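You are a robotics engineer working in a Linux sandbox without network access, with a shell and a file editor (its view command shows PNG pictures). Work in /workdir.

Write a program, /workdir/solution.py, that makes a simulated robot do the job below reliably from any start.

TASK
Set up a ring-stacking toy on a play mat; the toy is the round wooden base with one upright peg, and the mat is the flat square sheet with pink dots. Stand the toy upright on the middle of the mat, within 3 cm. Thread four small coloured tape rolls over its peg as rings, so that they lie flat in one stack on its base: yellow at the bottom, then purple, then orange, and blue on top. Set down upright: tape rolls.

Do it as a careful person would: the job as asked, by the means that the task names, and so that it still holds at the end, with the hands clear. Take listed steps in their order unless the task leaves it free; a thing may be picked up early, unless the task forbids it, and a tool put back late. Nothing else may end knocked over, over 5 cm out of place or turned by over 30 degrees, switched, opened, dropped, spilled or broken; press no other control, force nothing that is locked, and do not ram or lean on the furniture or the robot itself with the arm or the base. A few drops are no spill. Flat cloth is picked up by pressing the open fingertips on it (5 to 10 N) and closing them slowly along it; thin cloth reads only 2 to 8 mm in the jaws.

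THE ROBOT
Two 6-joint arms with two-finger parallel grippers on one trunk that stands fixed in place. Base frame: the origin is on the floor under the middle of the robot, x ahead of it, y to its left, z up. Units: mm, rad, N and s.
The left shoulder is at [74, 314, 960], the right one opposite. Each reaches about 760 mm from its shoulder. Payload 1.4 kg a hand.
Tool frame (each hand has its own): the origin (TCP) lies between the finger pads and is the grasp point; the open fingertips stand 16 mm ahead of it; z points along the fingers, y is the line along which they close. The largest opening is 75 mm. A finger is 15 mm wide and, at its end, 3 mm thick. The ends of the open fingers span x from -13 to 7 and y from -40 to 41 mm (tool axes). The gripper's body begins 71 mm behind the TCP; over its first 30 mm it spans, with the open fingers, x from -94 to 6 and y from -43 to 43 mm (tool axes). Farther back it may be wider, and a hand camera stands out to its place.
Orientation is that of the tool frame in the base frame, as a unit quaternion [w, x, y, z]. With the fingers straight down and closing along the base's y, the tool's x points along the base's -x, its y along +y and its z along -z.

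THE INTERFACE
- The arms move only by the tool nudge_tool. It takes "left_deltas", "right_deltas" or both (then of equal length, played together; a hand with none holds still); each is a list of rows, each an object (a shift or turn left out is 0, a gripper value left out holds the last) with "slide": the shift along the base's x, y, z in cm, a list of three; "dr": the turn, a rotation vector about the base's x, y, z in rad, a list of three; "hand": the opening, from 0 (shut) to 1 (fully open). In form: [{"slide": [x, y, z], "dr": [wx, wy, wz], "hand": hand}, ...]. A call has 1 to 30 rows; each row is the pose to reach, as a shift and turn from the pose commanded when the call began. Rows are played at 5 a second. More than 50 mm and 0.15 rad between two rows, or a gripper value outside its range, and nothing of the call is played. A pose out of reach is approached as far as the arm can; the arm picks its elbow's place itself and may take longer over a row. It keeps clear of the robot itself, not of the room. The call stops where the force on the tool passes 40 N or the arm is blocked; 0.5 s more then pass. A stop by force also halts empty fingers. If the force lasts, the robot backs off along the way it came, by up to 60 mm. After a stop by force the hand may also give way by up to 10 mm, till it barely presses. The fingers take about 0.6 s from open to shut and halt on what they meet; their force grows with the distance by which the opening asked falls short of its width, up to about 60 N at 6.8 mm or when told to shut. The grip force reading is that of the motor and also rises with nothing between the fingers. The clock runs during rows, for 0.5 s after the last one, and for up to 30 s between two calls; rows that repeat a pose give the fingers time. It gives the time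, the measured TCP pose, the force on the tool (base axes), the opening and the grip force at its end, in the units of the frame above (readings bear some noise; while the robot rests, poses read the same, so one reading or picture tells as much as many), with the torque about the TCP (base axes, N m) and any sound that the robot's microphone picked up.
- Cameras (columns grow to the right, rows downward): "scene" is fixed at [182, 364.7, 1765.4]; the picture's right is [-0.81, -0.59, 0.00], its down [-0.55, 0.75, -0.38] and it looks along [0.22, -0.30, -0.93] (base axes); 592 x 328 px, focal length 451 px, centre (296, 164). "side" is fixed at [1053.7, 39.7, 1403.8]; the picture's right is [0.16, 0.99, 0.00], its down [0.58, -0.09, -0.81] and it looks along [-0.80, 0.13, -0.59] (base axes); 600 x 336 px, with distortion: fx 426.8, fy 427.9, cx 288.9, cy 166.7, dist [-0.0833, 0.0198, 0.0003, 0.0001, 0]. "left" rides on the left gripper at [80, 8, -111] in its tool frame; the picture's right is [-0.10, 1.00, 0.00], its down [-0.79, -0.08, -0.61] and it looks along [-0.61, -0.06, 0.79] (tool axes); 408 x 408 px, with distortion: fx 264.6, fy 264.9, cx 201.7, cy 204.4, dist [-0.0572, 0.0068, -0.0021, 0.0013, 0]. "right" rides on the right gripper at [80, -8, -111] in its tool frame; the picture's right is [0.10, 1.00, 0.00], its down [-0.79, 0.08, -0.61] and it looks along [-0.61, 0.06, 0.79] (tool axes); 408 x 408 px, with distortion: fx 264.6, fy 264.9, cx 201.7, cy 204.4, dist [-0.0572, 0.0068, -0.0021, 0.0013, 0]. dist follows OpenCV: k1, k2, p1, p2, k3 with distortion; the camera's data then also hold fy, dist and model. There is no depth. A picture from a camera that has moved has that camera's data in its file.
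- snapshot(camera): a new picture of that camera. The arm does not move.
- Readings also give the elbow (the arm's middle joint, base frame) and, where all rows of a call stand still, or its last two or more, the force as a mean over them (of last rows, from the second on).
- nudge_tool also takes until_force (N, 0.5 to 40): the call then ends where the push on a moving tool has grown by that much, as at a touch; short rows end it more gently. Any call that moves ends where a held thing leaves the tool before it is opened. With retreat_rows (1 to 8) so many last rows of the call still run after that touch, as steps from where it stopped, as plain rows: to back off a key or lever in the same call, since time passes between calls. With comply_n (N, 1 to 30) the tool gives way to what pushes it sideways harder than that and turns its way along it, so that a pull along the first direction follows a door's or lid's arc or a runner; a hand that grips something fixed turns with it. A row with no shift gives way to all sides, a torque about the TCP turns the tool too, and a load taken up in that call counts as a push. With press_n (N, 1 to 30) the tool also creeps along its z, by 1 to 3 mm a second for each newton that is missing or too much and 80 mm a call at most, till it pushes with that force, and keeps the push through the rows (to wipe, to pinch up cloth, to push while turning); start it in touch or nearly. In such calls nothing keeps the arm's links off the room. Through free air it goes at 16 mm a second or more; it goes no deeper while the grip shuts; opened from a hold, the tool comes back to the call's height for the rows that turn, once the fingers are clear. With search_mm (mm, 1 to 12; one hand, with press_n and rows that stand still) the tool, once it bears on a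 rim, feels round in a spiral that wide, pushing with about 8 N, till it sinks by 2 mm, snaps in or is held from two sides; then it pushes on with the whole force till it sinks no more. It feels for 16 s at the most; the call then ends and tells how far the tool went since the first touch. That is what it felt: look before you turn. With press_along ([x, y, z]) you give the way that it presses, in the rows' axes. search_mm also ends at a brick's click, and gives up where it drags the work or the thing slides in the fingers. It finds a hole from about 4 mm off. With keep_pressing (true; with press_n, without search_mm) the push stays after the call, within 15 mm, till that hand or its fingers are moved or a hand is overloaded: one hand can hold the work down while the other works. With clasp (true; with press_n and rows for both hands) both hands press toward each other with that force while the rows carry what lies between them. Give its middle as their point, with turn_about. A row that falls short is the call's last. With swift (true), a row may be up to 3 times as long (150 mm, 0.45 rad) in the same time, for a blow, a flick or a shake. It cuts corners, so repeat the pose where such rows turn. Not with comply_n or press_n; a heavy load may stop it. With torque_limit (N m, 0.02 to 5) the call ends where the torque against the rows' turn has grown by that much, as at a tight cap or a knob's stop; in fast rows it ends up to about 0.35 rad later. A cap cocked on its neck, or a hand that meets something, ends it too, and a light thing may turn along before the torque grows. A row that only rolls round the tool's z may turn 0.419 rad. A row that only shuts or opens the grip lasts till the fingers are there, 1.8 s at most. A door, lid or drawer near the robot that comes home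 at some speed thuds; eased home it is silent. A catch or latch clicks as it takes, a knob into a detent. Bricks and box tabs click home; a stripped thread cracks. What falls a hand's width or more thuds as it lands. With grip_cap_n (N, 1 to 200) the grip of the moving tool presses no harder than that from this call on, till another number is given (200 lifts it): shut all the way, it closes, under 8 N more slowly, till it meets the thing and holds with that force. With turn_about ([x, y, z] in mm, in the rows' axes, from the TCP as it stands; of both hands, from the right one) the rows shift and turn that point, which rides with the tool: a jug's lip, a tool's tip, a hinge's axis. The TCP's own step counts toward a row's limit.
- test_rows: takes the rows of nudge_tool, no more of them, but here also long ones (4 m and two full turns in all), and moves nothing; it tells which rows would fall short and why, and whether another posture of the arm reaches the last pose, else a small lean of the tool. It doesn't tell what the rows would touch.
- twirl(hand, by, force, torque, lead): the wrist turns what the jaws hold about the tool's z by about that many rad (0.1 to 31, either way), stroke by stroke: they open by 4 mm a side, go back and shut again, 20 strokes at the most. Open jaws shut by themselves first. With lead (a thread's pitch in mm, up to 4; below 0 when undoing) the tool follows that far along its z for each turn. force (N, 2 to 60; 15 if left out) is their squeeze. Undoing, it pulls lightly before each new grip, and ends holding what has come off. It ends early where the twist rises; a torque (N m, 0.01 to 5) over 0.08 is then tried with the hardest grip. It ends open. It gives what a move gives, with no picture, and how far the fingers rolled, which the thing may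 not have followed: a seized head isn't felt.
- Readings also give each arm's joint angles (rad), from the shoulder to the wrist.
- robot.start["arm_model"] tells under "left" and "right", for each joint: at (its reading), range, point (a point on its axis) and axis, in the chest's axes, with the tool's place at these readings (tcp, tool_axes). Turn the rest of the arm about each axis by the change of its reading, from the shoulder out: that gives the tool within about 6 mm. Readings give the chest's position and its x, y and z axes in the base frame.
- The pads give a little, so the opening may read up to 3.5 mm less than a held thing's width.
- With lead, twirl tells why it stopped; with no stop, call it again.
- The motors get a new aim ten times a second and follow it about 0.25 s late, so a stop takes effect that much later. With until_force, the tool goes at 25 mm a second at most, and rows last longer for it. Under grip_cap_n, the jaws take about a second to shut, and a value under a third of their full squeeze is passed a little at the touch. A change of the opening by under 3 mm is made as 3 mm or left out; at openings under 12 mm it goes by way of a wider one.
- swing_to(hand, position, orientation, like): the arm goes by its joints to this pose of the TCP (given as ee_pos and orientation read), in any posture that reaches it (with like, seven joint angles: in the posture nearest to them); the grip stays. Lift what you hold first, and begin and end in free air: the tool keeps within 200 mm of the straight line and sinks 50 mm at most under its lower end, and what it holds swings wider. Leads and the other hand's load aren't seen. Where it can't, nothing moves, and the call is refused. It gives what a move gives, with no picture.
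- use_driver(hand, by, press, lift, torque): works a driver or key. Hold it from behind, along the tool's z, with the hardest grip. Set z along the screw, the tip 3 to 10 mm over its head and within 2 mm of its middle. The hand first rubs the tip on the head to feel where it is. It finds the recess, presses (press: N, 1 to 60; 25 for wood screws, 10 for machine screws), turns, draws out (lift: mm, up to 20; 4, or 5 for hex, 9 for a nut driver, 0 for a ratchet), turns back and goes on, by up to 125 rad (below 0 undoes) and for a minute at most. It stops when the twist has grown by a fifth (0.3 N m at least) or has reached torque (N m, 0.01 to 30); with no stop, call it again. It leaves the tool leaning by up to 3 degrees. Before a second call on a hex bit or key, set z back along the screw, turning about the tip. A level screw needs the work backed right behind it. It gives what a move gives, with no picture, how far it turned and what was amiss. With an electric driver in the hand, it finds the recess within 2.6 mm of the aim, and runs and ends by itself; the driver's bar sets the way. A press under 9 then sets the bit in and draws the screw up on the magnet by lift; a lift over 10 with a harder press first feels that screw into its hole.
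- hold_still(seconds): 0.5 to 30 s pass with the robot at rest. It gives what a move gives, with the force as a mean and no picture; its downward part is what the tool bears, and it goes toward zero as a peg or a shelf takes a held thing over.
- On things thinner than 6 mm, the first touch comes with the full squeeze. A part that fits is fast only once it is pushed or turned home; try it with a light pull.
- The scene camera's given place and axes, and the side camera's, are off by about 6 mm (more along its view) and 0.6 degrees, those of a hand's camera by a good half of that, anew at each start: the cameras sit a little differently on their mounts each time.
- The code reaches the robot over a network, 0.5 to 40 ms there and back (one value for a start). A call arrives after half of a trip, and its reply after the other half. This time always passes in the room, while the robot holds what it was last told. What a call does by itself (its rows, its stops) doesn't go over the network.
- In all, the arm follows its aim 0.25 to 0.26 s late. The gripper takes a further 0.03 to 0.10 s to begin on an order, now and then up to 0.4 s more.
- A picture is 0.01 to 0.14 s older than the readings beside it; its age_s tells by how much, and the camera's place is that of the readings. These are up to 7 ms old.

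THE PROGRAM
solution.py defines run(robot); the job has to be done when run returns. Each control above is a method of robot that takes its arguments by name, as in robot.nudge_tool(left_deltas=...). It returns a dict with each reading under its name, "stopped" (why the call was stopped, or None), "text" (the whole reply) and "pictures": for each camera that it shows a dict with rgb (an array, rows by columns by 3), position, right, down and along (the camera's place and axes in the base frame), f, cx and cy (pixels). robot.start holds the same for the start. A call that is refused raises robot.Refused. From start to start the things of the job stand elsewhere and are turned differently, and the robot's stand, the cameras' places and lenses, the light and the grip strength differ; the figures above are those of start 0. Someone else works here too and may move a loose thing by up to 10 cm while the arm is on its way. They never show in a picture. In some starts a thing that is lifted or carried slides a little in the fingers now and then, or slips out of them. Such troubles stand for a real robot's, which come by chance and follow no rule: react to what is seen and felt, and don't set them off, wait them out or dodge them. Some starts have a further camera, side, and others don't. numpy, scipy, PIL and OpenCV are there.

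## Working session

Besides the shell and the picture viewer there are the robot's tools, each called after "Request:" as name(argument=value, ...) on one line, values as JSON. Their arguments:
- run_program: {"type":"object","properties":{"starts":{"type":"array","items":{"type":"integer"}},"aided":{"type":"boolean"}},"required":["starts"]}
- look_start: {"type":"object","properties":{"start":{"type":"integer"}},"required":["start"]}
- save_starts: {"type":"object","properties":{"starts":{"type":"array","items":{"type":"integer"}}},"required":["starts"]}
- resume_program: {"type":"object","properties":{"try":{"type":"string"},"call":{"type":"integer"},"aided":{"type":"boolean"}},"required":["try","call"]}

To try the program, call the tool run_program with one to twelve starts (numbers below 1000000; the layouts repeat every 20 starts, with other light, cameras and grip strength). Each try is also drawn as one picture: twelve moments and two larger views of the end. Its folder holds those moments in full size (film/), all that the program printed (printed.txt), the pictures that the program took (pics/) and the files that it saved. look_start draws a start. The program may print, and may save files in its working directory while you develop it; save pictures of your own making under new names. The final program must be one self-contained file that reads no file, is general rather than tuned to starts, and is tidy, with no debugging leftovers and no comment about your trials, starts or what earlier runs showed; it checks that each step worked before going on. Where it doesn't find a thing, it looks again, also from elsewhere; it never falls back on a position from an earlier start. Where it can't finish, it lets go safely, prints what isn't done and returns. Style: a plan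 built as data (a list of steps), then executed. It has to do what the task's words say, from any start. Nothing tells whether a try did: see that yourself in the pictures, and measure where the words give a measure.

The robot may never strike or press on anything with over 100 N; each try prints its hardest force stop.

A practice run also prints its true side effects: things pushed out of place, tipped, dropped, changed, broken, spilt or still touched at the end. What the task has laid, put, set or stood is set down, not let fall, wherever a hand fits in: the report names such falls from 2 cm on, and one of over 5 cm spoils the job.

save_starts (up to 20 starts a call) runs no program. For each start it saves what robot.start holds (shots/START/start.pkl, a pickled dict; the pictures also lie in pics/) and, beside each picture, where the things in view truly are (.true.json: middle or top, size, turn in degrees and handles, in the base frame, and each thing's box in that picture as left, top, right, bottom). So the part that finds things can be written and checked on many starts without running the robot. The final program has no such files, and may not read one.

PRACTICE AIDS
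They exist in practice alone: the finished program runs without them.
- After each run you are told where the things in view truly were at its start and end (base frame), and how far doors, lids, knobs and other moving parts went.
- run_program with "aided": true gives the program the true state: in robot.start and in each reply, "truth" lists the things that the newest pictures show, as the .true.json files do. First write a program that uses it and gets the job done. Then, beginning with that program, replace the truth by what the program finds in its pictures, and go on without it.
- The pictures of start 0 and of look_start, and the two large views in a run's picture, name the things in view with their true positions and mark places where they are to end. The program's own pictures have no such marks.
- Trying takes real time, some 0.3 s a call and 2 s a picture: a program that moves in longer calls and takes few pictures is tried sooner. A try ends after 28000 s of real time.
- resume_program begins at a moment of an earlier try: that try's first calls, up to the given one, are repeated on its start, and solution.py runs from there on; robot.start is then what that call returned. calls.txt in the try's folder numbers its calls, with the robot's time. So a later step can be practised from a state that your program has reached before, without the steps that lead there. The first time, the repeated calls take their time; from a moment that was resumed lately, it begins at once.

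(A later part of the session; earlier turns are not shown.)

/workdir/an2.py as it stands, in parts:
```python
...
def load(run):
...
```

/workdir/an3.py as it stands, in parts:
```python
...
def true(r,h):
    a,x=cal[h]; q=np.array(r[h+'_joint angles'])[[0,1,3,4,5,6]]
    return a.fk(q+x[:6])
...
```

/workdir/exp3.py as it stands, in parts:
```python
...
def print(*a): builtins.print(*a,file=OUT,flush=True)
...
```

```bash
cd /workdir && ls && cat src/a_head.py && cat src/b_vision.py
```

```text
an1.py
an2.py
an3.py
an4.py
col.py
devlib.py
dots.py
exp1.py
exp2.py
exp3.py
kin.py
lay.py
mont.py
mv.py
pics
runs
sheet.py
shots
solution.py
src
start0
t_cal.py
t_cand.py
t_fine.py
t_tip.py
v
"""Stand a ring-stacking toy on its mat and thread four tape rolls over its peg.

The things are found by colour and shape.  Each arm is calibrated on the dots of the mat, and
every grasp and set-down is steered by fitting the thing's outline in the hand's camera.
Units are mm and rad; poses are true poses in the base frame unless they are called readings.
"""
from dataclasses import dataclass, field

import cv2
import numpy as np
from scipy.optimize import least_squares
from scipy.spatial import cKDTree
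from scipy.spatial.transform import Rotation

HANDS = ("left", "right")
ORDER = ("yellow", "purple", "orange", "blue")

# Sizes of the things.
ROLL_RADIUS, ROLL_HOLE, ROLL_HEIGHT = 22.0, 16.0, 15.0
BASE_RADIUS, BASE_HEIGHT, PEG_RADIUS, PEG_TOP = 40.0, 12.0, 7.0, 104.0
MAT_DOTS, MAT_PITCH = 14, 152.0 / 14
DESK_HEIGHT = 750.0          # first guess; it is measured on the mat

# Hue (degrees) and saturation of each thing after white balance.
COLOURS = {"yellow": (73.0, 0.45), "purple": (-60.0, 0.24), "orange": (51.5, 0.45),
           "blue": (-117.0, 0.29), "toy": (61.7, 0.27), "mat": (33.0, 0.14)}

UP = np.array([0.0, 0.0, 1.0])


class Trouble(Exception):
    """A step did not go as planned; it may be tried again."""


def unit(v):
    return v / np.linalg.norm(v, axis=-1, keepdims=True)


def turn(vector):
    return Rotation.from_rotvec(vector).as_matrix()


def turn_vector(matrix):
    return Rotation.from_matrix(matrix).as_rotvec()


def wrap(angle):
    return (angle + np.pi) % (2 * np.pi) - np.pi


def angle_between(a, b):
    return np.arccos(np.clip(np.dot(a, b), -1, 1))


def flat_distance(a, b):
    return float(np.hypot(a[0] - b[0], a[1] - b[1]))


def frame_on(axis):
    """Axes (as columns) whose third one is the given direction."""
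    first = unit(np.cross(np.eye(3)[np.argmin(np.abs(axis))], axis))
    return np.column_stack([first, np.cross(axis, first), axis])


def tool_axes(heading, tilt):
    """Tool with level jaws; a positive tilt points the fingers forward along the heading."""
    heading, tilt = np.broadcast_arrays(heading, tilt)
    return (turn(heading[..., None] * UP) @ turn(tilt[..., None] * [0.0, -1.0, 0.0])
            @ np.diag([-1.0, 1.0, -1.0]))


def heading_and_tilt(axes):
    heading = np.arctan2(-axes[0, 1], axes[1, 1])
    forward = axes[0, 2] * np.cos(heading) + axes[1, 2] * np.sin(heading)
    return heading, np.arctan2(forward, -axes[2, 2])


@dataclass
class Thing:
    """A roll or the toy: the middle of its lower face, and its axis."""
    name: str
    foot: np.ndarray
    axis: np.ndarray = field(default_factory=UP.copy)
    match: float = 0.0

    @property
    def cylinders(self):
        """(radius, bottom, top) along the axis."""
        if self.name == "toy":
            return [(BASE_RADIUS, 0.0, BASE_HEIGHT), (PEG_RADIUS, BASE_HEIGHT, PEG_TOP)]
        return [(ROLL_RADIUS, 0.0, ROLL_HEIGHT)]

    @property
    def middle(self):
        return self.at(self.cylinders[0][2] / 2)

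    @property
    def lean(self):
        return angle_between(self.axis, UP)

    def at(self, height):
        return self.foot + height * self.axis

    def moved(self, point, axes):
        """The thing, given in a frame at this pose, as seen from outside that frame."""
        return Thing(self.name, point + axes @ self.foot, axes @ self.axis, self.match)

    def relative(self, point, axes):
        return self.moved(-axes.T @ point, axes.T)


# ---------------------------------------------------------------------------------- vision

def finger_outline(side, opening, reach=-62.0):
    """Corners of one finger in the tool frame, from its tip back to z = reach."""
    corners = []
    for z in (16.0, reach):
        back = (16.0 - z) / 78.0
        for x in (6.0 + 2.5 * back, -5.0 - 80.0 * back):
            for y in (2.0 * back, 2.5 + 12.0 * back + 13.0 * back ** 2):
                corners.append([x, side * (opening / 2 + y), z])
    return np.array(corners)


class View:
    """One picture with its camera's place; for a hand's camera also the tool's pose."""

    def __init__(self, picture):
        self.lens = np.array([[picture["f"], 0, picture["cx"]],
                              [0, picture.get("fy", picture["f"]), picture["cy"]], [0, 0, 1.0]])
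        self.distortion = np.array(picture.get("dist", np.zeros(5)), float)
        self.point = np.array(picture["position"], float)
        self.axes = Rotation.from_matrix(
            np.column_stack([picture[k] for k in ("right", "down", "along")])).as_matrix()
        self.rgb = self.white_balanced(np.asarray(picture["rgb"], np.float32) + 1)
        self.size = self.rgb.shape[1::-1]
        self.free = np.ones(self.rgb.shape[:2], bool)
        self.tool = self.joints = self.opening = None

    @staticmethod
    def white_balanced(rgb):
        pixels = rgb[::2, ::2].reshape(-1, 3)
        level = pixels.mean(1)
        tint = pixels[(level >= np.percentile(level, 55)) & (level < 250)]
        tint = tint / tint.mean(1, keepdims=True)
        white = np.ones(3, np.float32)
        for spread in (0.2, 0.1, 0.05):
            near = np.abs(tint - white).max(1) < spread
            if near.any():
                white = np.median(tint[near], 0)
        return rgb / white

    def hide_gripper(self):
        """Mark the pixels that the fingers and the gripper's body cover."""
        body = [[x, y, z] for x in (10, -94) for y in (-75, 75) for z in (-58, -100)]
        covered = np.zeros(self.free.shape, np.uint8)
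        for part in (finger_outline(1, self.opening), finger_outline(-1, self.opening), body):
            pixels = self.project(self.tool[0] + np.array(part) @ self.tool[1].T)
            cv2.fillConvexPoly(covered, cv2.convexHull(np.round(pixels).astype(np.int32)), 1)
        covered[int(0.85 * self.size[1]):] = 1
        self.free = cv2.dilate(covered, np.ones((7, 7), np.uint8)) == 0

    def project(self, points):
        local = (np.asarray(points, float) - self.point) @ self.axes
        depth = np.maximum(local[..., 2], 1.0)
        x, y = np.clip(local[..., 0] / depth, -2, 2), np.clip(local[..., 1] / depth, -2, 2)
        k1, k2, p1, p2 = self.distortion[:4]
        r2 = x * x + y * y
        gain = 1 + k1 * r2 + k2 * r2 * r2
        bent = np.stack([x * gain + 2 * p1 * x * y + p2 * (r2 + 2 * x * x),
                         y * gain + p1 * (r2 + 2 * y * y) + 2 * p2 * x * y], -1)
        return bent * np.diag(self.lens)[:2] + self.lens[:2, 2]

    def rays(self, pixels):
        pixels = np.asarray(pixels, float)
        flat = cv2.undistortPoints(pixels.reshape(-1, 1, 2), self.lens, self.distortion)[:, 0]
        return (np.c_[flat, np.ones(len(flat))] @ self.axes.T).reshape(pixels.shape[:-1] + (3,))

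    def top_view(self, centre, half, step):
        """The picture laid onto the level plane through centre: colours, valid cells, places."""
        ticks = np.arange(-half, half + step / 2, step)
        places = centre + np.dstack(np.meshgrid(ticks, ticks) + (np.zeros((len(ticks),) * 2),))
        pixels = self.project(places).astype(np.float32)
        rgb = cv2.remap(self.rgb, pixels, None, cv2.INTER_LINEAR, borderMode=cv2.BORDER_REPLICATE)
        valid = cv2.remap(self.free.astype(np.uint8), pixels, None, cv2.INTER_NEAREST) > 0
        return rgb, valid & ((places - self.point) @ self.axes[:, 2] > 20), places


def likeness(rgb, name):
    """Per pixel, how much of a thing's colour it has: 0 on grey or other hues, 1 on the thing."""
    red, green, blue = np.moveaxis(rgb, -1, 0)
    hue, saturation = COLOURS[name]
    chroma = ((red - green) / 2 ** 0.5 + 1j * (red + green - 2 * blue) / 6 ** 0.5)
    chroma = chroma * np.exp(-1j * np.radians(hue)) / (rgb.mean(-1) + 10)
    width = np.radians(8.0 if name in ("yellow", "orange", "toy") else 20.0)
    off_hue = np.abs(chroma.imag) / (width * np.abs(chroma.real) + 0.012)
    return (np.maximum(chroma.real, 0) / saturation / (1 + off_hue ** 6)).astype(np.float32)


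def sector_means(image, valid, inner, outer, step, count=6):
    """Means of the image over the sectors of a ring round each cell; nan where it is hidden."""
    ticks = np.arange(-int(outer / step), int(outer / step) + 1) * step
    x, y = np.meshgrid(ticks, ticks)
    ring = (np.hypot(x, y) >= inner) & (np.hypot(x, y) <= outer)
    sector = np.floor((np.arctan2(y, x) + np.pi) / (2 * np.pi) * count) % count
    weight, means = valid.astype(np.float32), []
    for index in range(count):
        kernel = (ring & (sector == index)).astype(np.float32)
        kernel /= kernel.sum()
        seen = cv2.filter2D(weight, -1, kernel, borderType=cv2.BORDER_CONSTANT)
        total = cv2.filter2D(image * weight, -1, kernel, borderType=cv2.BORDER_CONSTANT)
        means.append(np.where(seen > 0.4, total / np.maximum(seen, 0.4), np.nan))
    return np.array(means)


def candidates(view, name, centre, half):
    """Likely places of a thing within a square of the desk, as (score, foot), best first."""
    # Height of the face that is sought, cell size, its ring of colour, the bare ring round it.
    height, step, face, margin = {
        "toy": (BASE_HEIGHT, 3.0, (14, 35), (50, 62)),
        "mat": (0.0, 5.0, (45, 72), (108, 125)),
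    }.get(name, (ROLL_HEIGHT - 2, 2.0, (15, 22), (31, 38)))
    rgb, valid, places = view.top_view(centre + height * UP, half, step / 2)
    rgb, valid, places = cv2.blur(rgb, (2, 2))[::2, ::2], valid[::2, ::2], places[::2, ::2]
    if name == "mat":
        amount = likeness(cv2.GaussianBlur(rgb, (0, 0), 1.2), name)
        amount = np.clip(np.minimum(amount, 3.0 - 1.4 * amount), 0, 1)
    else:
        amount = np.minimum(likeness(rgb, name), 0.8) / 0.8
    inside = np.sort(np.nan_to_num(sector_means(amount, valid, *face, step), nan=0.3), 0)
    outside = np.nan_to_num(sector_means(amount, valid, *margin, step), nan=0.15)
    score = (inside.mean(0) + inside[:3].mean(0)) / 2 - 1.3 * outside.mean(0)
    if name in ORDER:
        score -= 0.7 * np.nan_to_num(sector_means(amount, valid, 0, 7, step, 1)[0], nan=0.3)
    peaks = (score == cv2.dilate(score, np.ones((15, 15), np.uint8))) & (score > 0.2)
    found = [(float(s), p - height * UP) for s, p in zip(score[peaks], places[peaks])]
    return sorted(found, key=lambda c: -c[0])[:4]


def outline_distance(thing, eye, rays, hollow=True):
    """How far (mm) each ray passes outside the thing's coloured parts; negative on them."""
    axes = frame_on(thing.axis)
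    start, rays = (eye - thing.foot) @ axes, rays @ axes
    x, y = rays[..., 0], rays[..., 1]
    climb = np.where(np.abs(rays[..., 2]) < 1e-6, 1e-6, rays[..., 2])
    nearest = -(start[0] * x + start[1] * y) / (x * x + y * y + 1e-12)
    distance = np.inf
    for radius, bottom, top in thing.cylinders:
        low, high = (bottom - start[2]) / climb, (top - start[2]) / climb
        enter, leave = np.maximum(np.minimum(low, high), 0), np.maximum(np.maximum(low, high), 0)
        along = np.clip(nearest, enter, leave)
        distance = np.minimum(distance, np.hypot(start[0] + along * x, start[1] + along * y) - radius)
        if hollow and thing.name in ORDER:
            hole = ROLL_HOLE - np.hypot(start[0] + enter * x, start[1] + enter * y)
            distance = np.maximum(distance, hole)
    return distance


def fit_outline(view, guess, hidden=(), shift=(30.0, 30.0, 3.0), lean=0.01, blurs=(4.0, 2.0, 1.0)):
    """Move a guess till its outline matches the picture; shift and lean say how far it may be off.

    hidden lists things that may cover it.  The result's match is the overlap of model and
    picture, from 0 to 1; it is 0 where too little of the thing is in view.
    """
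    rim = frame_on(guess.axis)[:, :2] @ [np.cos(np.arange(12) * np.pi / 6), np.sin(np.arange(12) * np.pi / 6)]
    corners = view.project(np.vstack([guess.at(z) + radius * rim.T
                                      for radius, *ends in guess.cylinders for z in ends]))
    pad = 6 * blurs[0] + 6
    low = np.maximum(corners.min(0) - pad, 0).astype(int)
    high = np.minimum(corners.max(0) + pad, view.size).astype(int)
    if (high - low).min() < 12:
        return Thing(guess.name, guess.foot, guess.axis)
    window = np.s_[low[1]:high[1], low[0]:high[0]]
    rays = view.rays(np.dstack(np.meshgrid(np.arange(low[0], high[0]), np.arange(low[1], high[1]))))
    usable = view.free[window].copy()
    for other in hidden:
        usable &= outline_distance(other, view.point, rays, hollow=False) > 3.0
    seen = np.clip((likeness(cv2.GaussianBlur(view.rgb[window], (0, 0), 0.6), guess.name) - 0.3) / 0.35, 0, 1)
    across = frame_on(guess.axis)[:, :2]
    spread = np.r_[shift, lean, lean, 0.5]

    def placed(x):
        axis = unit(guess.axis + across @ x[3:5])
        return Thing(guess.name, guess.middle + x[:3] - axis * guess.cylinders[0][2] / 2, axis)

    x = np.zeros(6)
    for blur in blurs + blurs[-1:]:
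        distance = outline_distance(placed(x), view.point, rays)
        slope = np.hypot(*np.gradient(distance))
        slope = np.clip(cv2.dilate(slope, np.ones((3, 3))), 0.05, 50)
        band = usable & (np.abs(distance) < slope * (3 * blur + 2))
        if band.sum() < 80:
            return Thing(guess.name, guess.foot, guess.axis)
        weight = cv2.GaussianBlur(usable.astype(np.float32), (0, 0), 0.6 * blur)
        target = (cv2.GaussianBlur(seen * usable, (0, 0), 0.6 * blur) / (weight + 1e-6))[band]
        band_rays, band_slope = rays[band], slope[band]

        def residual(x):
            pixels = outline_distance(placed(x), view.point, band_rays) / band_slope - x[5]
            return np.r_[(0.5 - 0.5 * np.tanh(pixels / blur) - target) / blur, x / spread]

        x = least_squares(residual, x, x_scale=np.r_[1, 1, 1, 0.03, 0.03, 0.5], max_nfev=8).x
    thing = placed(x)
    distance = outline_distance(thing, view.point, rays)
    near = usable & (outline_distance(thing, view.point, rays, hollow=False) < 6.0)
    model, picture = (distance < 0) & near, (seen > 0.5) & near
    if model.sum() > max(60, 0.2 * (distance < 0).sum()):
        thing.match = (model & picture).sum() / (model | picture).sum()
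    return thing


def find_fingertips(view):
    """Pixels of the two fingertips, by matching their outline; None against a dark ground."""
    point, axes = view.tool
    brightness = np.log(view.rgb[..., 0] + 10)
    tips = []
    for side in (-1, 1):
        outline = view.project(point + finger_outline(side, view.opening, -10.0) @ axes.T)
        tip = view.project(point + axes @ [6.0, side * view.opening / 2, 16.0])
        corner = np.round(tip).astype(int) - [14, 8]
        template = np.zeros((26 * 8, 28 * 8), np.float32)
        cv2.fillConvexPoly(template, cv2.convexHull(np.round((outline - corner + 0.5) * 8 - 0.5).astype(np.int32)), -1)
        template = cv2.GaussianBlur(cv2.resize(template, (28, 26), interpolation=cv2.INTER_AREA), (0, 0), 0.8)
        reach = 26
        area = brightness[corner[1] - reach:corner[1] + 26 + reach, corner[0] - reach:corner[0] + 28 + reach]
        score = cv2.matchTemplate(area, template, cv2.TM_CCOEFF_NORMED)
        row, column = np.add(np.unravel_index(score[1:-1, 1:-1].argmax(), (2 * reach - 1,) * 2), 1)
        if score[row, column] < 0.88:
            return None
        fine = [(c - a) / (2 * (2 * b - a - c))
                for a, b, c in (score[row, column - 1:column + 2], score[row - 1:row + 2, column])]
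        tips.append(tip + [column - reach, row - reach] + np.array(fine))
    return np.array(tips)


def find_dots(view, centre):
    """Places on the desk plane of the pink dots round centre."""
    step = 0.8
    rgb, valid, places = view.top_view(centre, 190.0, step)
    redness = np.log(rgb[..., 0] + 5) - np.log(rgb[..., 1] + 5)
    blob = cv2.GaussianBlur(redness, (0, 0), 1.5 / step) - cv2.GaussianBlur(redness, (0, 0), 3.5 / step)
    pink = likeness(cv2.GaussianBlur(rgb, (0, 0), 3.0 / step), "mat") > 0.35
    inside = cv2.erode(valid.astype(np.uint8), np.ones((7, 7), np.uint8), borderValue=0) > 0
    rows, columns = np.nonzero((blob == cv2.dilate(blob, np.ones((7, 7)))) & (blob > 0.04) & inside & pink)
    fine = []
    for down, right in ((0, 1), (1, 0)):
        before, after = blob[rows - down, columns - right], blob[rows + down, columns + right]
        fine.append((after - before) / (2 * (2 * blob[rows, columns] - before - after) + 1e-9))
    return places[rows, columns] + step * np.c_[fine[0], fine[1], np.zeros(len(rows))]


def number_dots(dots):
    """Give the dots their places on the mat's staggered grid, in pitches from any one of them.

    Returns the indices of the dots that belong to the grid and their places, or None.
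    """
    if len(dots) < 30:
        return None
    tree = cKDTree(dots)
    spacing, neighbours = tree.query(dots, 7)
    uneven = np.linalg.norm(dots[neighbours].mean(1) - dots, axis=1) + np.abs(spacing[:, 1:] - 11.7).max(1)
    ring = np.array([[0, 1], [-1, 0.5], [-1, -0.5], [0, -1], [1, -0.5], [1, 0.5]])
    best = None
    for seed in np.argsort(uneven)[:4]:
        around = dots[neighbours[seed, 1:]] - dots[seed]
        around = around[np.argsort(np.arctan2(around[:, 1], around[:, 0]))]
        for start in range(3):
            mapping = cv2.findHomography(np.roll(around, start, 0), ring)[0]
            for radius in (2.3, 3.5, 5.5, 9.0, 20.0, 20.0):
                if mapping is None:
                    break
                free = cv2.perspectiveTransform((dots - dots[seed])[None], mapping)[0]
                column = np.round(free[:, 0])
                grid = np.c_[column, np.round(free[:, 1] - column % 2 / 2) + column % 2 / 2]
                on = (np.linalg.norm(free - grid, axis=1) < 0.13) & (np.linalg.norm(grid, axis=1) < radius)
                mapping = cv2.findHomography(dots[on] - dots[seed], grid[on])[0] if on.sum() > 5 else None
            if mapping is None or on.sum() < 30:
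                continue
            stretch = np.linalg.svd(np.linalg.lstsq(np.c_[grid[on], np.ones(on.sum())], dots[on], rcond=None)[0][:2])[1]
            merit = on.sum() * (stretch[1] / stretch[0]) ** 2
            if best is None or merit > best[0]:
                best = merit, np.flatnonzero(on), grid[on]
    return best and best[1:]


def sight_mat(view, centre):
    """The camera's pose in the mat's frame, and whether the dots fix the mat's middle; or None."""
    dots = find_dots(view, centre)
    numbered = number_dots(dots[:, :2])
    if numbered is None:
        return None
    dots, grid = dots[numbered[0]], numbered[1]
    to_desk = np.linalg.lstsq(np.c_[grid, np.ones(len(grid))], dots[:, :2], rcond=None)[0]
    last = MAT_DOTS - 1
    options = []
    for first_column in range(int(grid[:, 0].min()) - 8, int(grid[:, 0].min()) + 6):
        for first_row in range(int(grid[:, 1].min()) - 9, int(grid[:, 1].min()) + 6):
            middle = np.array([first_column + last / 2, first_row + first_column % 2 / 2 + last / 2 + 0.25])
            covered = np.abs(grid - middle).max(1) < MAT_DOTS / 2
            options.append((-covered.sum(), flat_distance(np.r_[middle, 1] @ to_desk, centre), middle, covered))
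    options.sort(key=lambda option: option[:2])
    count, _, middle, covered = options[0]
    model = np.c_[(grid[covered] - middle) * MAT_PITCH, np.zeros(-count)]
    local = (dots[covered] - view.point) @ view.axes
    image = local[:, :2] / local[:, 2:]
    angle = np.arctan2(to_desk[0, 1] - to_desk[1, 0], to_desk[0, 0] + to_desk[1, 1])
    mat_axes = turn(angle * UP)
    start = mat_axes.T @ (view.point - np.r_[np.r_[middle, 1] @ to_desk, centre[2]])

    def residual(x):
        local = (model - start - x[:3]) @ (turn(x[3:]) @ mat_axes.T @ view.axes)
        return ((local[:, :2] / local[:, 2:] - image) * view.lens[0, 0]).ravel()

    fit = least_squares(residual, np.zeros(6), loss="cauchy", f_scale=0.3, x_scale=[1, 1, 1, 0.005, 0.005, 0.005])
    if np.median(np.abs(fit.fun)) > 0.35 or -count < 0.9 * len(grid):
        return None
    return start + fit.x[:3], turn(fit.x[3:]) @ mat_axes.T @ view.axes, options[1][0] - count >= 2
```

```bash
cd /workdir && cat src/c_arm.py && cat devlib.py && cat t_cal.py && cat mv.py
```

```text
# ------------------------------------------------------------------------- arms and calibration

# How far each joint trails its command while it moves.
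FRICTION = np.array([0.003, 0.0125, 0.008, 0.006, 0.006, 0.006])
FULL_OPENING = 75.0


class Arm:
    """Kinematics of one arm, and where its joints are and were told to be."""

    def __init__(self, hand, start):
        self.hand = hand
        model = start["arm_model"][hand]
        chest, origin = np.array(start["chest axes"]).T, np.array(start["chest position"])
        used = [i for i, (low, high) in enumerate(model["range"]) if high > low]
        self.used, self.rest = used, np.array(model["at"])[used]
        self.low, self.high = np.array(model["range"])[used].T
        self.pivots = np.array(model["point"])[used] @ chest.T + origin
        self.spindles = unit(np.array(model["axis"])[used] @ chest.T)
        self.tool = (chest @ model["tcp"] + origin,
                     Rotation.from_matrix(chest @ np.array(model["tool_axes"]).T).as_matrix())
        camera = View(start["pictures"][hand])
        self.camera = self.tool[1].T @ (camera.point - self.tool[0]), self.tool[1].T @ camera.axes
        self.joints, self.command = self.rest.copy(), self.rest.copy()
        self.opening = start[hand + "_opening"]

    def chain(self, joints):
        """Tool point and axes, and each joint's pivot and spindle, for rows of joint angles."""
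        change = np.asarray(joints) - self.rest
        axes, shift = np.broadcast_to(np.eye(3), change.shape[:-1] + (3, 3)), 0.0
        pivots, spindles = [], []
        for index, (pivot, spindle) in enumerate(zip(self.pivots, self.spindles)):
            pivots.append(axes @ pivot + shift)
            spindles.append(axes @ spindle)
            cross, angle = np.cross(np.eye(3), spindle), change[..., index, None, None]
            axes = axes @ (np.eye(3) + np.sin(angle) * cross + (1 - np.cos(angle)) * (cross @ cross))
            shift = pivots[-1] - axes @ pivot
        return axes @ self.tool[0] + shift, axes @ self.tool[1], np.stack(pivots, -2), np.stack(spindles, -2)

    def forward(self, joints):
        return self.chain(joints)[:2]

    def inverse(self, point, axes, guess, low, high):
        """Joint angles within limits that come nearest to the poses, and the miss in mm."""
        joints = np.clip(guess, low, high)
        for _ in range(25):
            at, at_axes, pivots, spindles = self.chain(joints)
            error = np.concatenate([point - at, 150 * turn_vector(axes @ np.swapaxes(at_axes, -1, -2))], -1)
            if np.abs(error).max() < 0.02:
                break
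            rates = np.concatenate([np.cross(spindles, at[..., None, :] - pivots), 150 * spindles], -1)
            push = (rates @ error[..., None])[..., 0]
            rates = rates * ~(((joints <= low) & (push < 0)) | ((joints >= high) & (push > 0)))[..., None]
            step = np.linalg.solve(rates @ np.swapaxes(rates, -1, -2) + 60 * np.eye(6), rates @ error[..., None])[..., 0]
            step /= np.maximum(1, np.abs(step).max(-1, keepdims=True) / 0.4)
            joints = np.clip(joints + step, low, high)
        return joints, np.linalg.norm(error, axis=-1)

    def bearing(self, point):
        """Direction of a point from the arm's foot."""
        return np.arctan2(point[..., 1] - self.pivots[0, 1], point[..., 0] - self.pivots[0, 0])

    def solve(self, point, heading, tilt, margin=0.07):
        """Joint angles for level jaws, clear of the joints' ends and of a straight elbow."""
        point, sense = np.asarray(point, float), self.spindles[0, 2]
        bearing, heading, tilt = np.broadcast_arrays(self.bearing(point), heading, tilt)
        guess = np.broadcast_to([0.0, 0.8, 1.3, 0.9, np.pi / 2, 0.0], bearing.shape + (6,)).copy()
        guess[..., 0], guess[..., 5] = sense * bearing, -sense * wrap(heading - bearing)
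        low = self.low + margin
        low[2] += 0.35
        return self.inverse(point, tool_axes(heading, tilt), guess, low, self.high - margin)

    def read_pose(self, point, axes):
        self.joints = self.inverse(point, axes, self.joints, self.low - 0.1, self.high + 0.1)[0]

    def read(self, reply):
        w, x, y, z = reply[self.hand + "_orientation"]
        self.joints = np.array(reply[self.hand + "_joint angles"])[self.used]
        self.read_pose(np.array(reply[self.hand + "_ee_pos"]), Rotation.from_quat([x, y, z, w]).as_matrix())
        self.opening = reply[self.hand + "_opening"]

    def commands_for(self, path):
        """Commands that lead a path of joint readings by what friction will hold back."""
        reached, command, commands = self.joints, self.command, []
        for joints in path:
            way = np.where(np.abs(joints - reached) > 0.001, np.sign(joints - reached), 0)
            lead = np.maximum(FRICTION, np.minimum(way * (command - reached), 2 * FRICTION)
                              - 0.3 * np.abs(joints - reached))
            command = np.where(way == 0, command, joints + way * lead)
            reached = np.where(way == 0, reached, joints)
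            commands.append(command)
        return np.array(commands)


class Calibration:
    """Kalman filter for what the readings leave out.

    Its state: for each arm six joint offsets and its camera's shift and turn on the gripper,
    then the mat's middle (x, y and the desk's height) and its turn.
    """

    def __init__(self, arms):
        self.arms = arms
        arm = np.r_[np.radians([0.7, 0.8, 1.0, 1.2, 2.0, 3.0]), [3.5] * 3, np.radians([0.3] * 3)]
        self.state = np.r_[np.zeros(24), 0.0, 0.0, DESK_HEIGHT, 0.0]
        self.spread = np.diag(np.r_[arm, arm, 200.0, 200.0, 30.0, 1.0] ** 2)

    @property
    def mat(self):
        return self.state[24:27].copy()

    @property
    def desk(self):
        return self.state[26]

    def errors(self, hand, state=None):
        return (self.state if state is None else state)[12 * HANDS.index(hand):][:12]

    def offsets(self, hand):
        return self.errors(hand)[:6]

    def mount(self, hand, state=None):
        errors, (point, axes) = self.errors(hand, state), self.arms[hand].camera
        return point + errors[6:9], turn(errors[9:]) @ axes

    def poses(self, hand, joints, state=None):
        """True poses of the tool and of its camera at these joint readings."""
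        point, axes = self.arms[hand].forward(joints + self.errors(hand, state)[:6])
        eye, eye_axes = self.mount(hand, state)
        return (point, axes), (point + axes @ eye, axes @ eye_axes)

    def place(self, hand, view):
        view.tool, (view.point, view.axes) = self.poses(hand, view.joints)
        view.hide_gripper()

    def update(self, residual, gate):
        """Take in a measurement, given as residuals in standard deviations, unless it is far off."""
        state, steps = self.state, 1e-3 * np.sqrt(np.diag(self.spread))
        for _ in range(3):
            now = residual(state)
            rates = np.column_stack([(residual(state + step) - now) / step.sum() for step in np.diag(steps)])
            surprise = -now + rates @ (state - self.state)
            inverse = np.linalg.inv(rates @ self.spread @ rates.T + np.eye(len(now)))
            gain = self.spread @ rates.T @ inverse
            state = self.state + gain @ surprise
        if surprise @ inverse @ surprise > gate:
            return False
        spread = self.spread - gain @ rates @ self.spread
        self.state, self.spread = state, (spread + spread.T) / 2
        return True

    def learn_fingertips(self, hand, view):
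        pixels = find_fingertips(view)
        if pixels is None:
            return False
        seen = view.rays(pixels) @ view.axes
        tips = np.array([[6.0, side * view.opening / 2, 16.0] for side in (-1, 1)])

        def residual(state):
            eye, eye_axes = self.mount(hand, state)
            local = (tips - eye) @ eye_axes
            return ((local[:, :2] / local[:, 2:] - seen[:, :2]) * view.lens[0, 0] / 0.8).ravel()

        return self.update(residual, 25)

    def learn_mat(self, hand, view, near):
        """Use the dots in a picture.  True if they show where the mat lies now."""
        sight = sight_mat(view, near)
        if sight is None:
            return False
        eye, eye_axes, whole = sight
        angle = turn_vector(view.axes @ eye_axes.T)[2]
        if abs(wrap(angle - self.state[27])) > np.pi / 2:
            eye, eye_axes, angle = eye * [-1, -1, 1], np.diag([-1.0, -1.0, 1.0]) @ eye_axes, angle + np.pi

        def residual(state):
            (tool, _), (point, axes) = self.poses(hand, view.joints, state)
            mat_axes = turn(state[27] * UP)
            seen_axes = mat_axes @ eye_axes
            seen_tool = state[24:27] + mat_axes @ eye + seen_axes @ axes.T @ (tool - point)
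            return np.r_[(tool - seen_tool) / 1.2, turn_vector(axes @ seen_axes.T) / np.radians(0.2)]

        known = self.spread[24, 24] < 100.0 ** 2
        if known and self.update(residual, 40):
            return True
        if not whole:
            return False
        before = self.state.copy(), self.spread.copy()
        loose = [24, 25, 27]
        self.state[loose] = np.r_[(view.point - turn(angle * UP) @ eye)[:2], angle]
        self.spread[loose, :] = self.spread[:, loose] = 0
        self.spread[loose, loose] = [200.0 ** 2, 200.0 ** 2, 1.0]
        if self.update(residual, 40):
            return True
        self.state, self.spread = before
        return False

import pickle, time
class Rec:
    """records every call"""
    def __init__(s,robot):
        s.r=robot; s.log=[('start',{},robot.start)]; s.start=robot.start; s.Refused=robot.Refused
    def __getattr__(s,n):
        f=getattr(s.r,n)
        def g(**k):
            r=f(**k); s.log.append((n,k,r)); return r
        return g
    def save(s):
        pickle.dump(s.log,open('log.pkl','wb'))
import pickle,json,sys,time
for f in 'a_head b_vision c_arm'.split(): exec(open(f'src/{f}.py').read())
np.set_printoptions(precision=1,suppress=True,linewidth=200)
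def replay(run,verbose=False,maxn=99):
    L=pickle.load(open(run+'/log.pkl','rb')); s=L[0][2]
    T=s['truth']; T=T['things'] if isinstance(T,dict) else T
    arms={h:Arm(h,s) for h in HANDS}; cal=Calibration(arms); V=[]; cnt={h:0 for h in HANDS}
    mat=np.array([t for t in T if 'dotted' in t['name']][0]['centre'])
    for i,(n,k,r) in enumerate(L):
        if 'left_ee_pos' in r:
            for a in arms.values(): a.read(r)
        if n=='snapshot' and k['camera'] in HANDS:
            h=k['camera']; a=arms[h]; v=View(r['pictures'][h]); ax=v.axes@a.camera[1].T; a.read_pose(v.point-ax@a.camera[0],ax)
            v.joints=a.joints; v.opening=a.opening; cal.place(h,v); V.append((i,h,v)); cnt[h]+=1
            if cnt[h]>maxn: continue
            t0=time.time()
            f=cal.learn_fingertips(h,v); cal.place(h,v); m=cal.learn_mat(h,v,mat)
            if verbose and (cnt[h] in(1,2,3,6,18) or not m): print(i,h,f,m,np.degrees(cal.offsets(h)),cal.errors(h)[6:9],np.degrees(cal.errors(h)[9:]),cal.mat-mat,'%.2f'%(time.time()-t0))
    for i,h,v in V: cal.place(h,v)
    return cal,V,T,mat
if __name__=='__main__':
    for run in sys.argv[1:]: print(run); replay(run,True)
def qR(q): return Rot.from_quat([q[1],q[2],q[3],q[0]]).as_matrix()
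rad=np.radians
class M:
    def __init__(s,robot):
        s.r=robot; s.st=dict(robot.start); s.arm={h:Arm(robot.start,h) for h in('left','right')}
    def pose(s,h): return np.array(s.st[h+'_ee_pos']),qR(s.st[h+'_orientation'])
    def q(s,h): return np.array(s.st[h+'_joint angles'])[s.arm[h].idx]
    def az(s,h,p): b=s.arm[h].pt[0]; return np.arctan2(p[1]-b[1],p[0]-b[0])
    def play(s,h,poses,hand=None,**k):
        while poses:
            p0,R0=s.pose(h)
            rows=[dict(slide=list((p-p0)/10),dr=list(Rot.from_matrix(R@R0.T).as_rotvec())) for p,R in poses[:30]]
            if hand is not None:
                for r in rows: r['hand']=hand
            r=s.r.nudge_tool(**{h+'_deltas':rows},**k); s.st.update(r)
            p,R=poses[:30][-1]; p1,R1=s.pose(h); poses=poses[30:]
            print(h,np.round(p),'err',np.round(p1-p,1),np.round(np.degrees(Rot.from_matrix(R1@R.T).as_rotvec()),1),'F',r[h+'_force'],r['stopped'],'t',r['clock'],r[h+'_opening'],r[h+'_grip_force'],[l for l in r['text'].split('\n') if 'short' in l or 'sound' in l or 'heard' in l])
        return r
    def line(s,h,p,R=None,step=30,hand=None,**k):
        p0,R0=s.pose(h); R=R0 if R is None else R; p=np.array(p,float); w=Rot.from_matrix(R@R0.T).as_rotvec()
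        n=int(max(1,np.ceil(np.linalg.norm(p-p0)/step),np.ceil(np.linalg.norm(w)/0.1)))
        return s.play(h,[(p0+(p-p0)*(i+1)/n,Rot.from_rotvec(w*(i+1)/n).as_matrix()@R0) for i in range(n)],hand,**k)
    def goto(s,h,p,yaw,tilt,hand=None):
        a=s.arm[h]; p=np.array(p,float); az=s.az(h,p); R=toolR(az+rad(yaw),rad(tilt)); sg=1 if h=='right' else -1
        q1,ok=a.ik(p,R,[sg*az,0.8,1.3,0.9,1.57,-sg*rad(yaw)])
        if not ok or (q1<a.rng[:,0]+0.06).any() or (q1>a.rng[:,1]-0.06).any() or q1[2]<0.4: print('unreachable',h,p,yaw,tilt); return False
        q0=s.q(h)
        for n in range(1,100):
            P=[a.fk(q0+(q1-q0)*i/n) for i in range(n+1)]
            if all(np.linalg.norm(P[i+1][0]-P[i][0])<35 and Rot.from_matrix(P[i+1][1]@P[i][1].T).magnitude()<0.11 for i in range(n)): break
        s.play(h,P[1:],hand); return True
```

```bash
cd /workdir && cat t_fine.py && cat exp3.py && cat sheet.py && python3 -c "
import json
d=json.load(open('shots/0/pics/000_scene.true.json'))
print(json.dumps(d)[:4000])
"; ls runs runs/004_start2 runs/004_start2/pics | head -80
```

```text
import pickle,json,sys,time
exec(open('src/a_head.py').read()); exec(open('src/b_vision.py').read())
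np.set_printoptions(precision=2,suppress=True,linewidth=200)
def qR(q): return Rotation.from_quat([q[1],q[2],q[3],q[0]]).as_matrix()
def views(run):
    L=pickle.load(open(run+'/log.pkl','rb')); st={}
    T=L[0][2]['truth']; T=T['things'] if isinstance(T,dict) else T
    for i,(n,k,r) in enumerate(L):
        st.update(r)
        if n=='snapshot' and k['camera'] in HANDS:
            h=k['camera']; v=View(r['pictures'][h]); v.tool=(np.array(st[h+'_ee_pos']),qR(st[h+'_orientation'])); v.opening=st[h+'_opening']; v.hide_gripper()
            yield i,h,v,T
if __name__=='__main__':
  for run in sys.argv[1:]:
    tips={h:[] for h in HANDS}; res=[]; t0=time.time(); n=0
    for i,h,v,T in views(run):
        mat=np.array([t for t in T if 'dotted' in t['name']][0]['centre'])
        s=sight_mat(v,mat); n+=1
        res.append('-' if s is None else ('F' if s[2] else 'p'))
        t=find_fingertips(v)
        if t is not None and v.opening>70:
            pr=v.project(v.tool[0]+np.array([[6,sd*v.opening/2,16] for sd in(-1,1)])@v.tool[1].T)
            tips[h].append((t-pr).ravel())
    print(run,''.join(res),(time.time()-t0)/n)
    for h in tips:
        if tips[h]: print(h,len(tips[h]),np.median(tips[h],0),np.std(tips[h],0))
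import builtins
OUT=open('out.txt','w')
def print(*a): builtins.print(*a,file=OUT,flush=True)
def run(robot):
    robot=Rec(robot)
    try: go(robot)
    finally: robot.save()
def go(robot):
    m=M(robot)
    T=robot.start['truth']; T=T['things'] if isinstance(T,dict) else T
    mat=np.array([t for t in T if 'dotted' in t['name']][0]['centre'])
    stand=np.array([t for t in T if t['name']=='tape roll stand'][0]['centre'])
    rolls=[np.array(t['centre']) for t in T if t['name']=='washi tape roll']
    def steps(h,seq,rep=1,n=1):
        for d in seq:
            p0=m.pose(h)[0]
            r=robot.nudge_tool(**{h+'_deltas':[dict(slide=[x/10*(i+1)/n for x in d]) for i in range(n)]+[dict(slide=[x/10 for x in d])]*(rep-1)}); m.st.update(r); p1=m.pose(h)[0]
            m.st.update(robot.hold_still(seconds=0.5)); p2=m.pose(h)[0]
            m.st.update(robot.hold_still(seconds=1.5)); p3=m.pose(h)[0]
            print(d,'moved',np.round(p1-p0,1),np.round(p2-p1,1),np.round(p3-p2,1),'F',r[h+'_force'])
    for h,yaw,tilt in(('right',0,28),('left',-105,-20)):
        m.goto(h,[mat[0],mat[1],890],yaw,tilt)
        robot.snapshot(camera=h)
        steps(h,[[0,0,0],[0,0,-20],[0,0,-20],[0,0,-20],[0,0,-20],[0,0,-5],[0,0,-2],[0,0,-2],[0,0,2],[0,0,2],[0,0,2],[0,0,2],[0,0,2],[0,0,2],[0,0,20],[0,0,40],[0,0,-20]],n=2)
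        steps(h,[[2,0,0]]*5+[[-2,0,0]]*6+[[0,2,0]]*5+[[0,-2,0]]*6)
        m.line(h,[mat[0],mat[1],900])
        m.goto(h,[300,-400 if h=='right' else 450,980],0,10)
    for r in rolls:
        h='left' if r[1]>50 else 'right'
        for yaw,tilt in ((0,28),(100 if h=='right' else -100,-20)):
            if m.goto(h,[r[0],r[1],900],yaw,tilt):
                robot.snapshot(camera=h)
                m.line(h,[r[0],r[1],830]); robot.snapshot(camera=h)
                m.line(h,[r[0],r[1],900])
    for yaw,tilt in ((0,25),(60,0)):
        if m.goto('left',[stand[0],stand[1],900],yaw,tilt): robot.snapshot(camera='left')
import sys,cv2,numpy as np,os
out=sys.argv[1]; cols=int(sys.argv[2]); sc=float(sys.argv[3]); ims=[]
for f in sys.argv[4:]:
    im=cv2.imread(f); im=cv2.resize(im,None,fx=sc,fy=sc,interpolation=cv2.INTER_CUBIC if sc>1 else cv2.INTER_AREA)
    cv2.putText(im,os.path.basename(f)[:-4],(4,16),0,0.5,(0,255,255),1); ims.append(im)
h=max(i.shape[0] for i in ims); w=max(i.shape[1] for i in ims)
rows=-(-len(ims)//cols); S=np.zeros((rows*h,cols*w,3),np.uint8)
for k,i in enumerate(ims): S[k//cols*h:k//cols*h+i.shape[0],k%cols*w:k%cols*w+i.shape[1]]=i
cv2.imwrite(out,S)
{"time_s": 0.0, "things": [{"name": "tape roll stand", "centre": [508.0, 368.0, 802.0], "size": [80.0, 80.0, 104.0], "yaw": -64.0, "tilt": 0, "foot_top_z": [750.0, 854.0], "box": [154, 240, 192, 277]}, {"name": "dotted paper sheet", "centre": [455.0, 50.0, 750.0], "corners": [[536.0, -21.0, 750.0], [526.0, 131.0, 750.0], [374.0, 120.0, 750.0], [384.0, -31.0, 750.0]], "top_z": 750.0, "own_corners": [[374.0, 120.0, 750.0], [384.0, -31.0, 750.0], [536.0, -21.0, 750.0], [526.0, 131.0, 750.0]], "lies_open": 1.0, "box": [235, 127, 321, 207]}, {"name": "washi tape roll", "centre": [402.0, 298.0, 757.0], "size": [44.0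, 44.0, 15.0], "yaw": 172.0, "tilt": 0, "foot_top_z": [750.0, 765.0], "box": [220, 251, 241, 272]}, {"name": "peg of the tape roll stand", "top": [508.0, 368.0, 762.0], "size": [58.0, 58.0], "yaw": -64.0}, {"name": "washi tape roll", "centre": [360.0, -70.0, 757.0], "size": [44.0, 44.0, 15.0], "yaw": 108.0, "tilt": 0, "foot_top_z": [750.0, 765.0], "box": [330, 140, 349, 159]}, {"name": "washi tape roll", "centre": [443.0, -154.0, 757.0], "size": [44.0, 44.0, 15.0], "yaw": -76.0, "tilt": 0, "foot_top_z": [750.0, 765.0], "box": [322, 98, 339, 116]}, {"name": "washi tape roll", "centre": [500.0, -60.0, 757.0], "size": [44.0, 44.0, 15.0], "yaw": 100.0, "tilt": 0, "foot_top_z": [750.0, 765.0], "box": [282, 113, 300, 131]}, {"name": "journal pen", "centre": [612.0, -129.0, 756.0], "size": [10.0, 10.0, 128.0], "yaw": 2.0, "tilt": 89, "foot_top_z": [748.0, 763.0], "box": [257, 69, 282, 100]}, {"name": "pen cap", "centre": [616.0, -186.0, 756.0], "size": [13.0, 13.0, 33.0], "yaw": 2.0, "tilt": 89, "foot_top_z": [747.0, 765.0], "box": [279, 60, 288, 70]}]}
runs:
002_start0
003_start11
003_start18
003_start3
004_start2

runs/004_start2:
calls.txt
film
film.png
log.pkl
out.txt
pics
printed.txt
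solution.py

runs/004_start2/pics:
000_left.json
000_left.png
000_right.json
000_right.png
000_scene.json
000_scene.png
000_side.json
000_side.png
002_right.json
002_right.png
148_left.json
148_left.png
282_left.json
282_left.png
284_left.json
284_left.png
287_left.json
287_left.png
289_left.json
289_left.png
292_right.json
292_right.png
294_right.json
294_right.png
298_right.json
298_right.png
300_right.json
300_right.png
303_right.json
303_right.png
305_right.json
305_right.png
308_right.json
308_right.png
311_right.json
311_right.png
314_right.json
314_right.png
316_right.json
316_right.png
319_left.json
319_left.png
321_left.json
321_left.png
```

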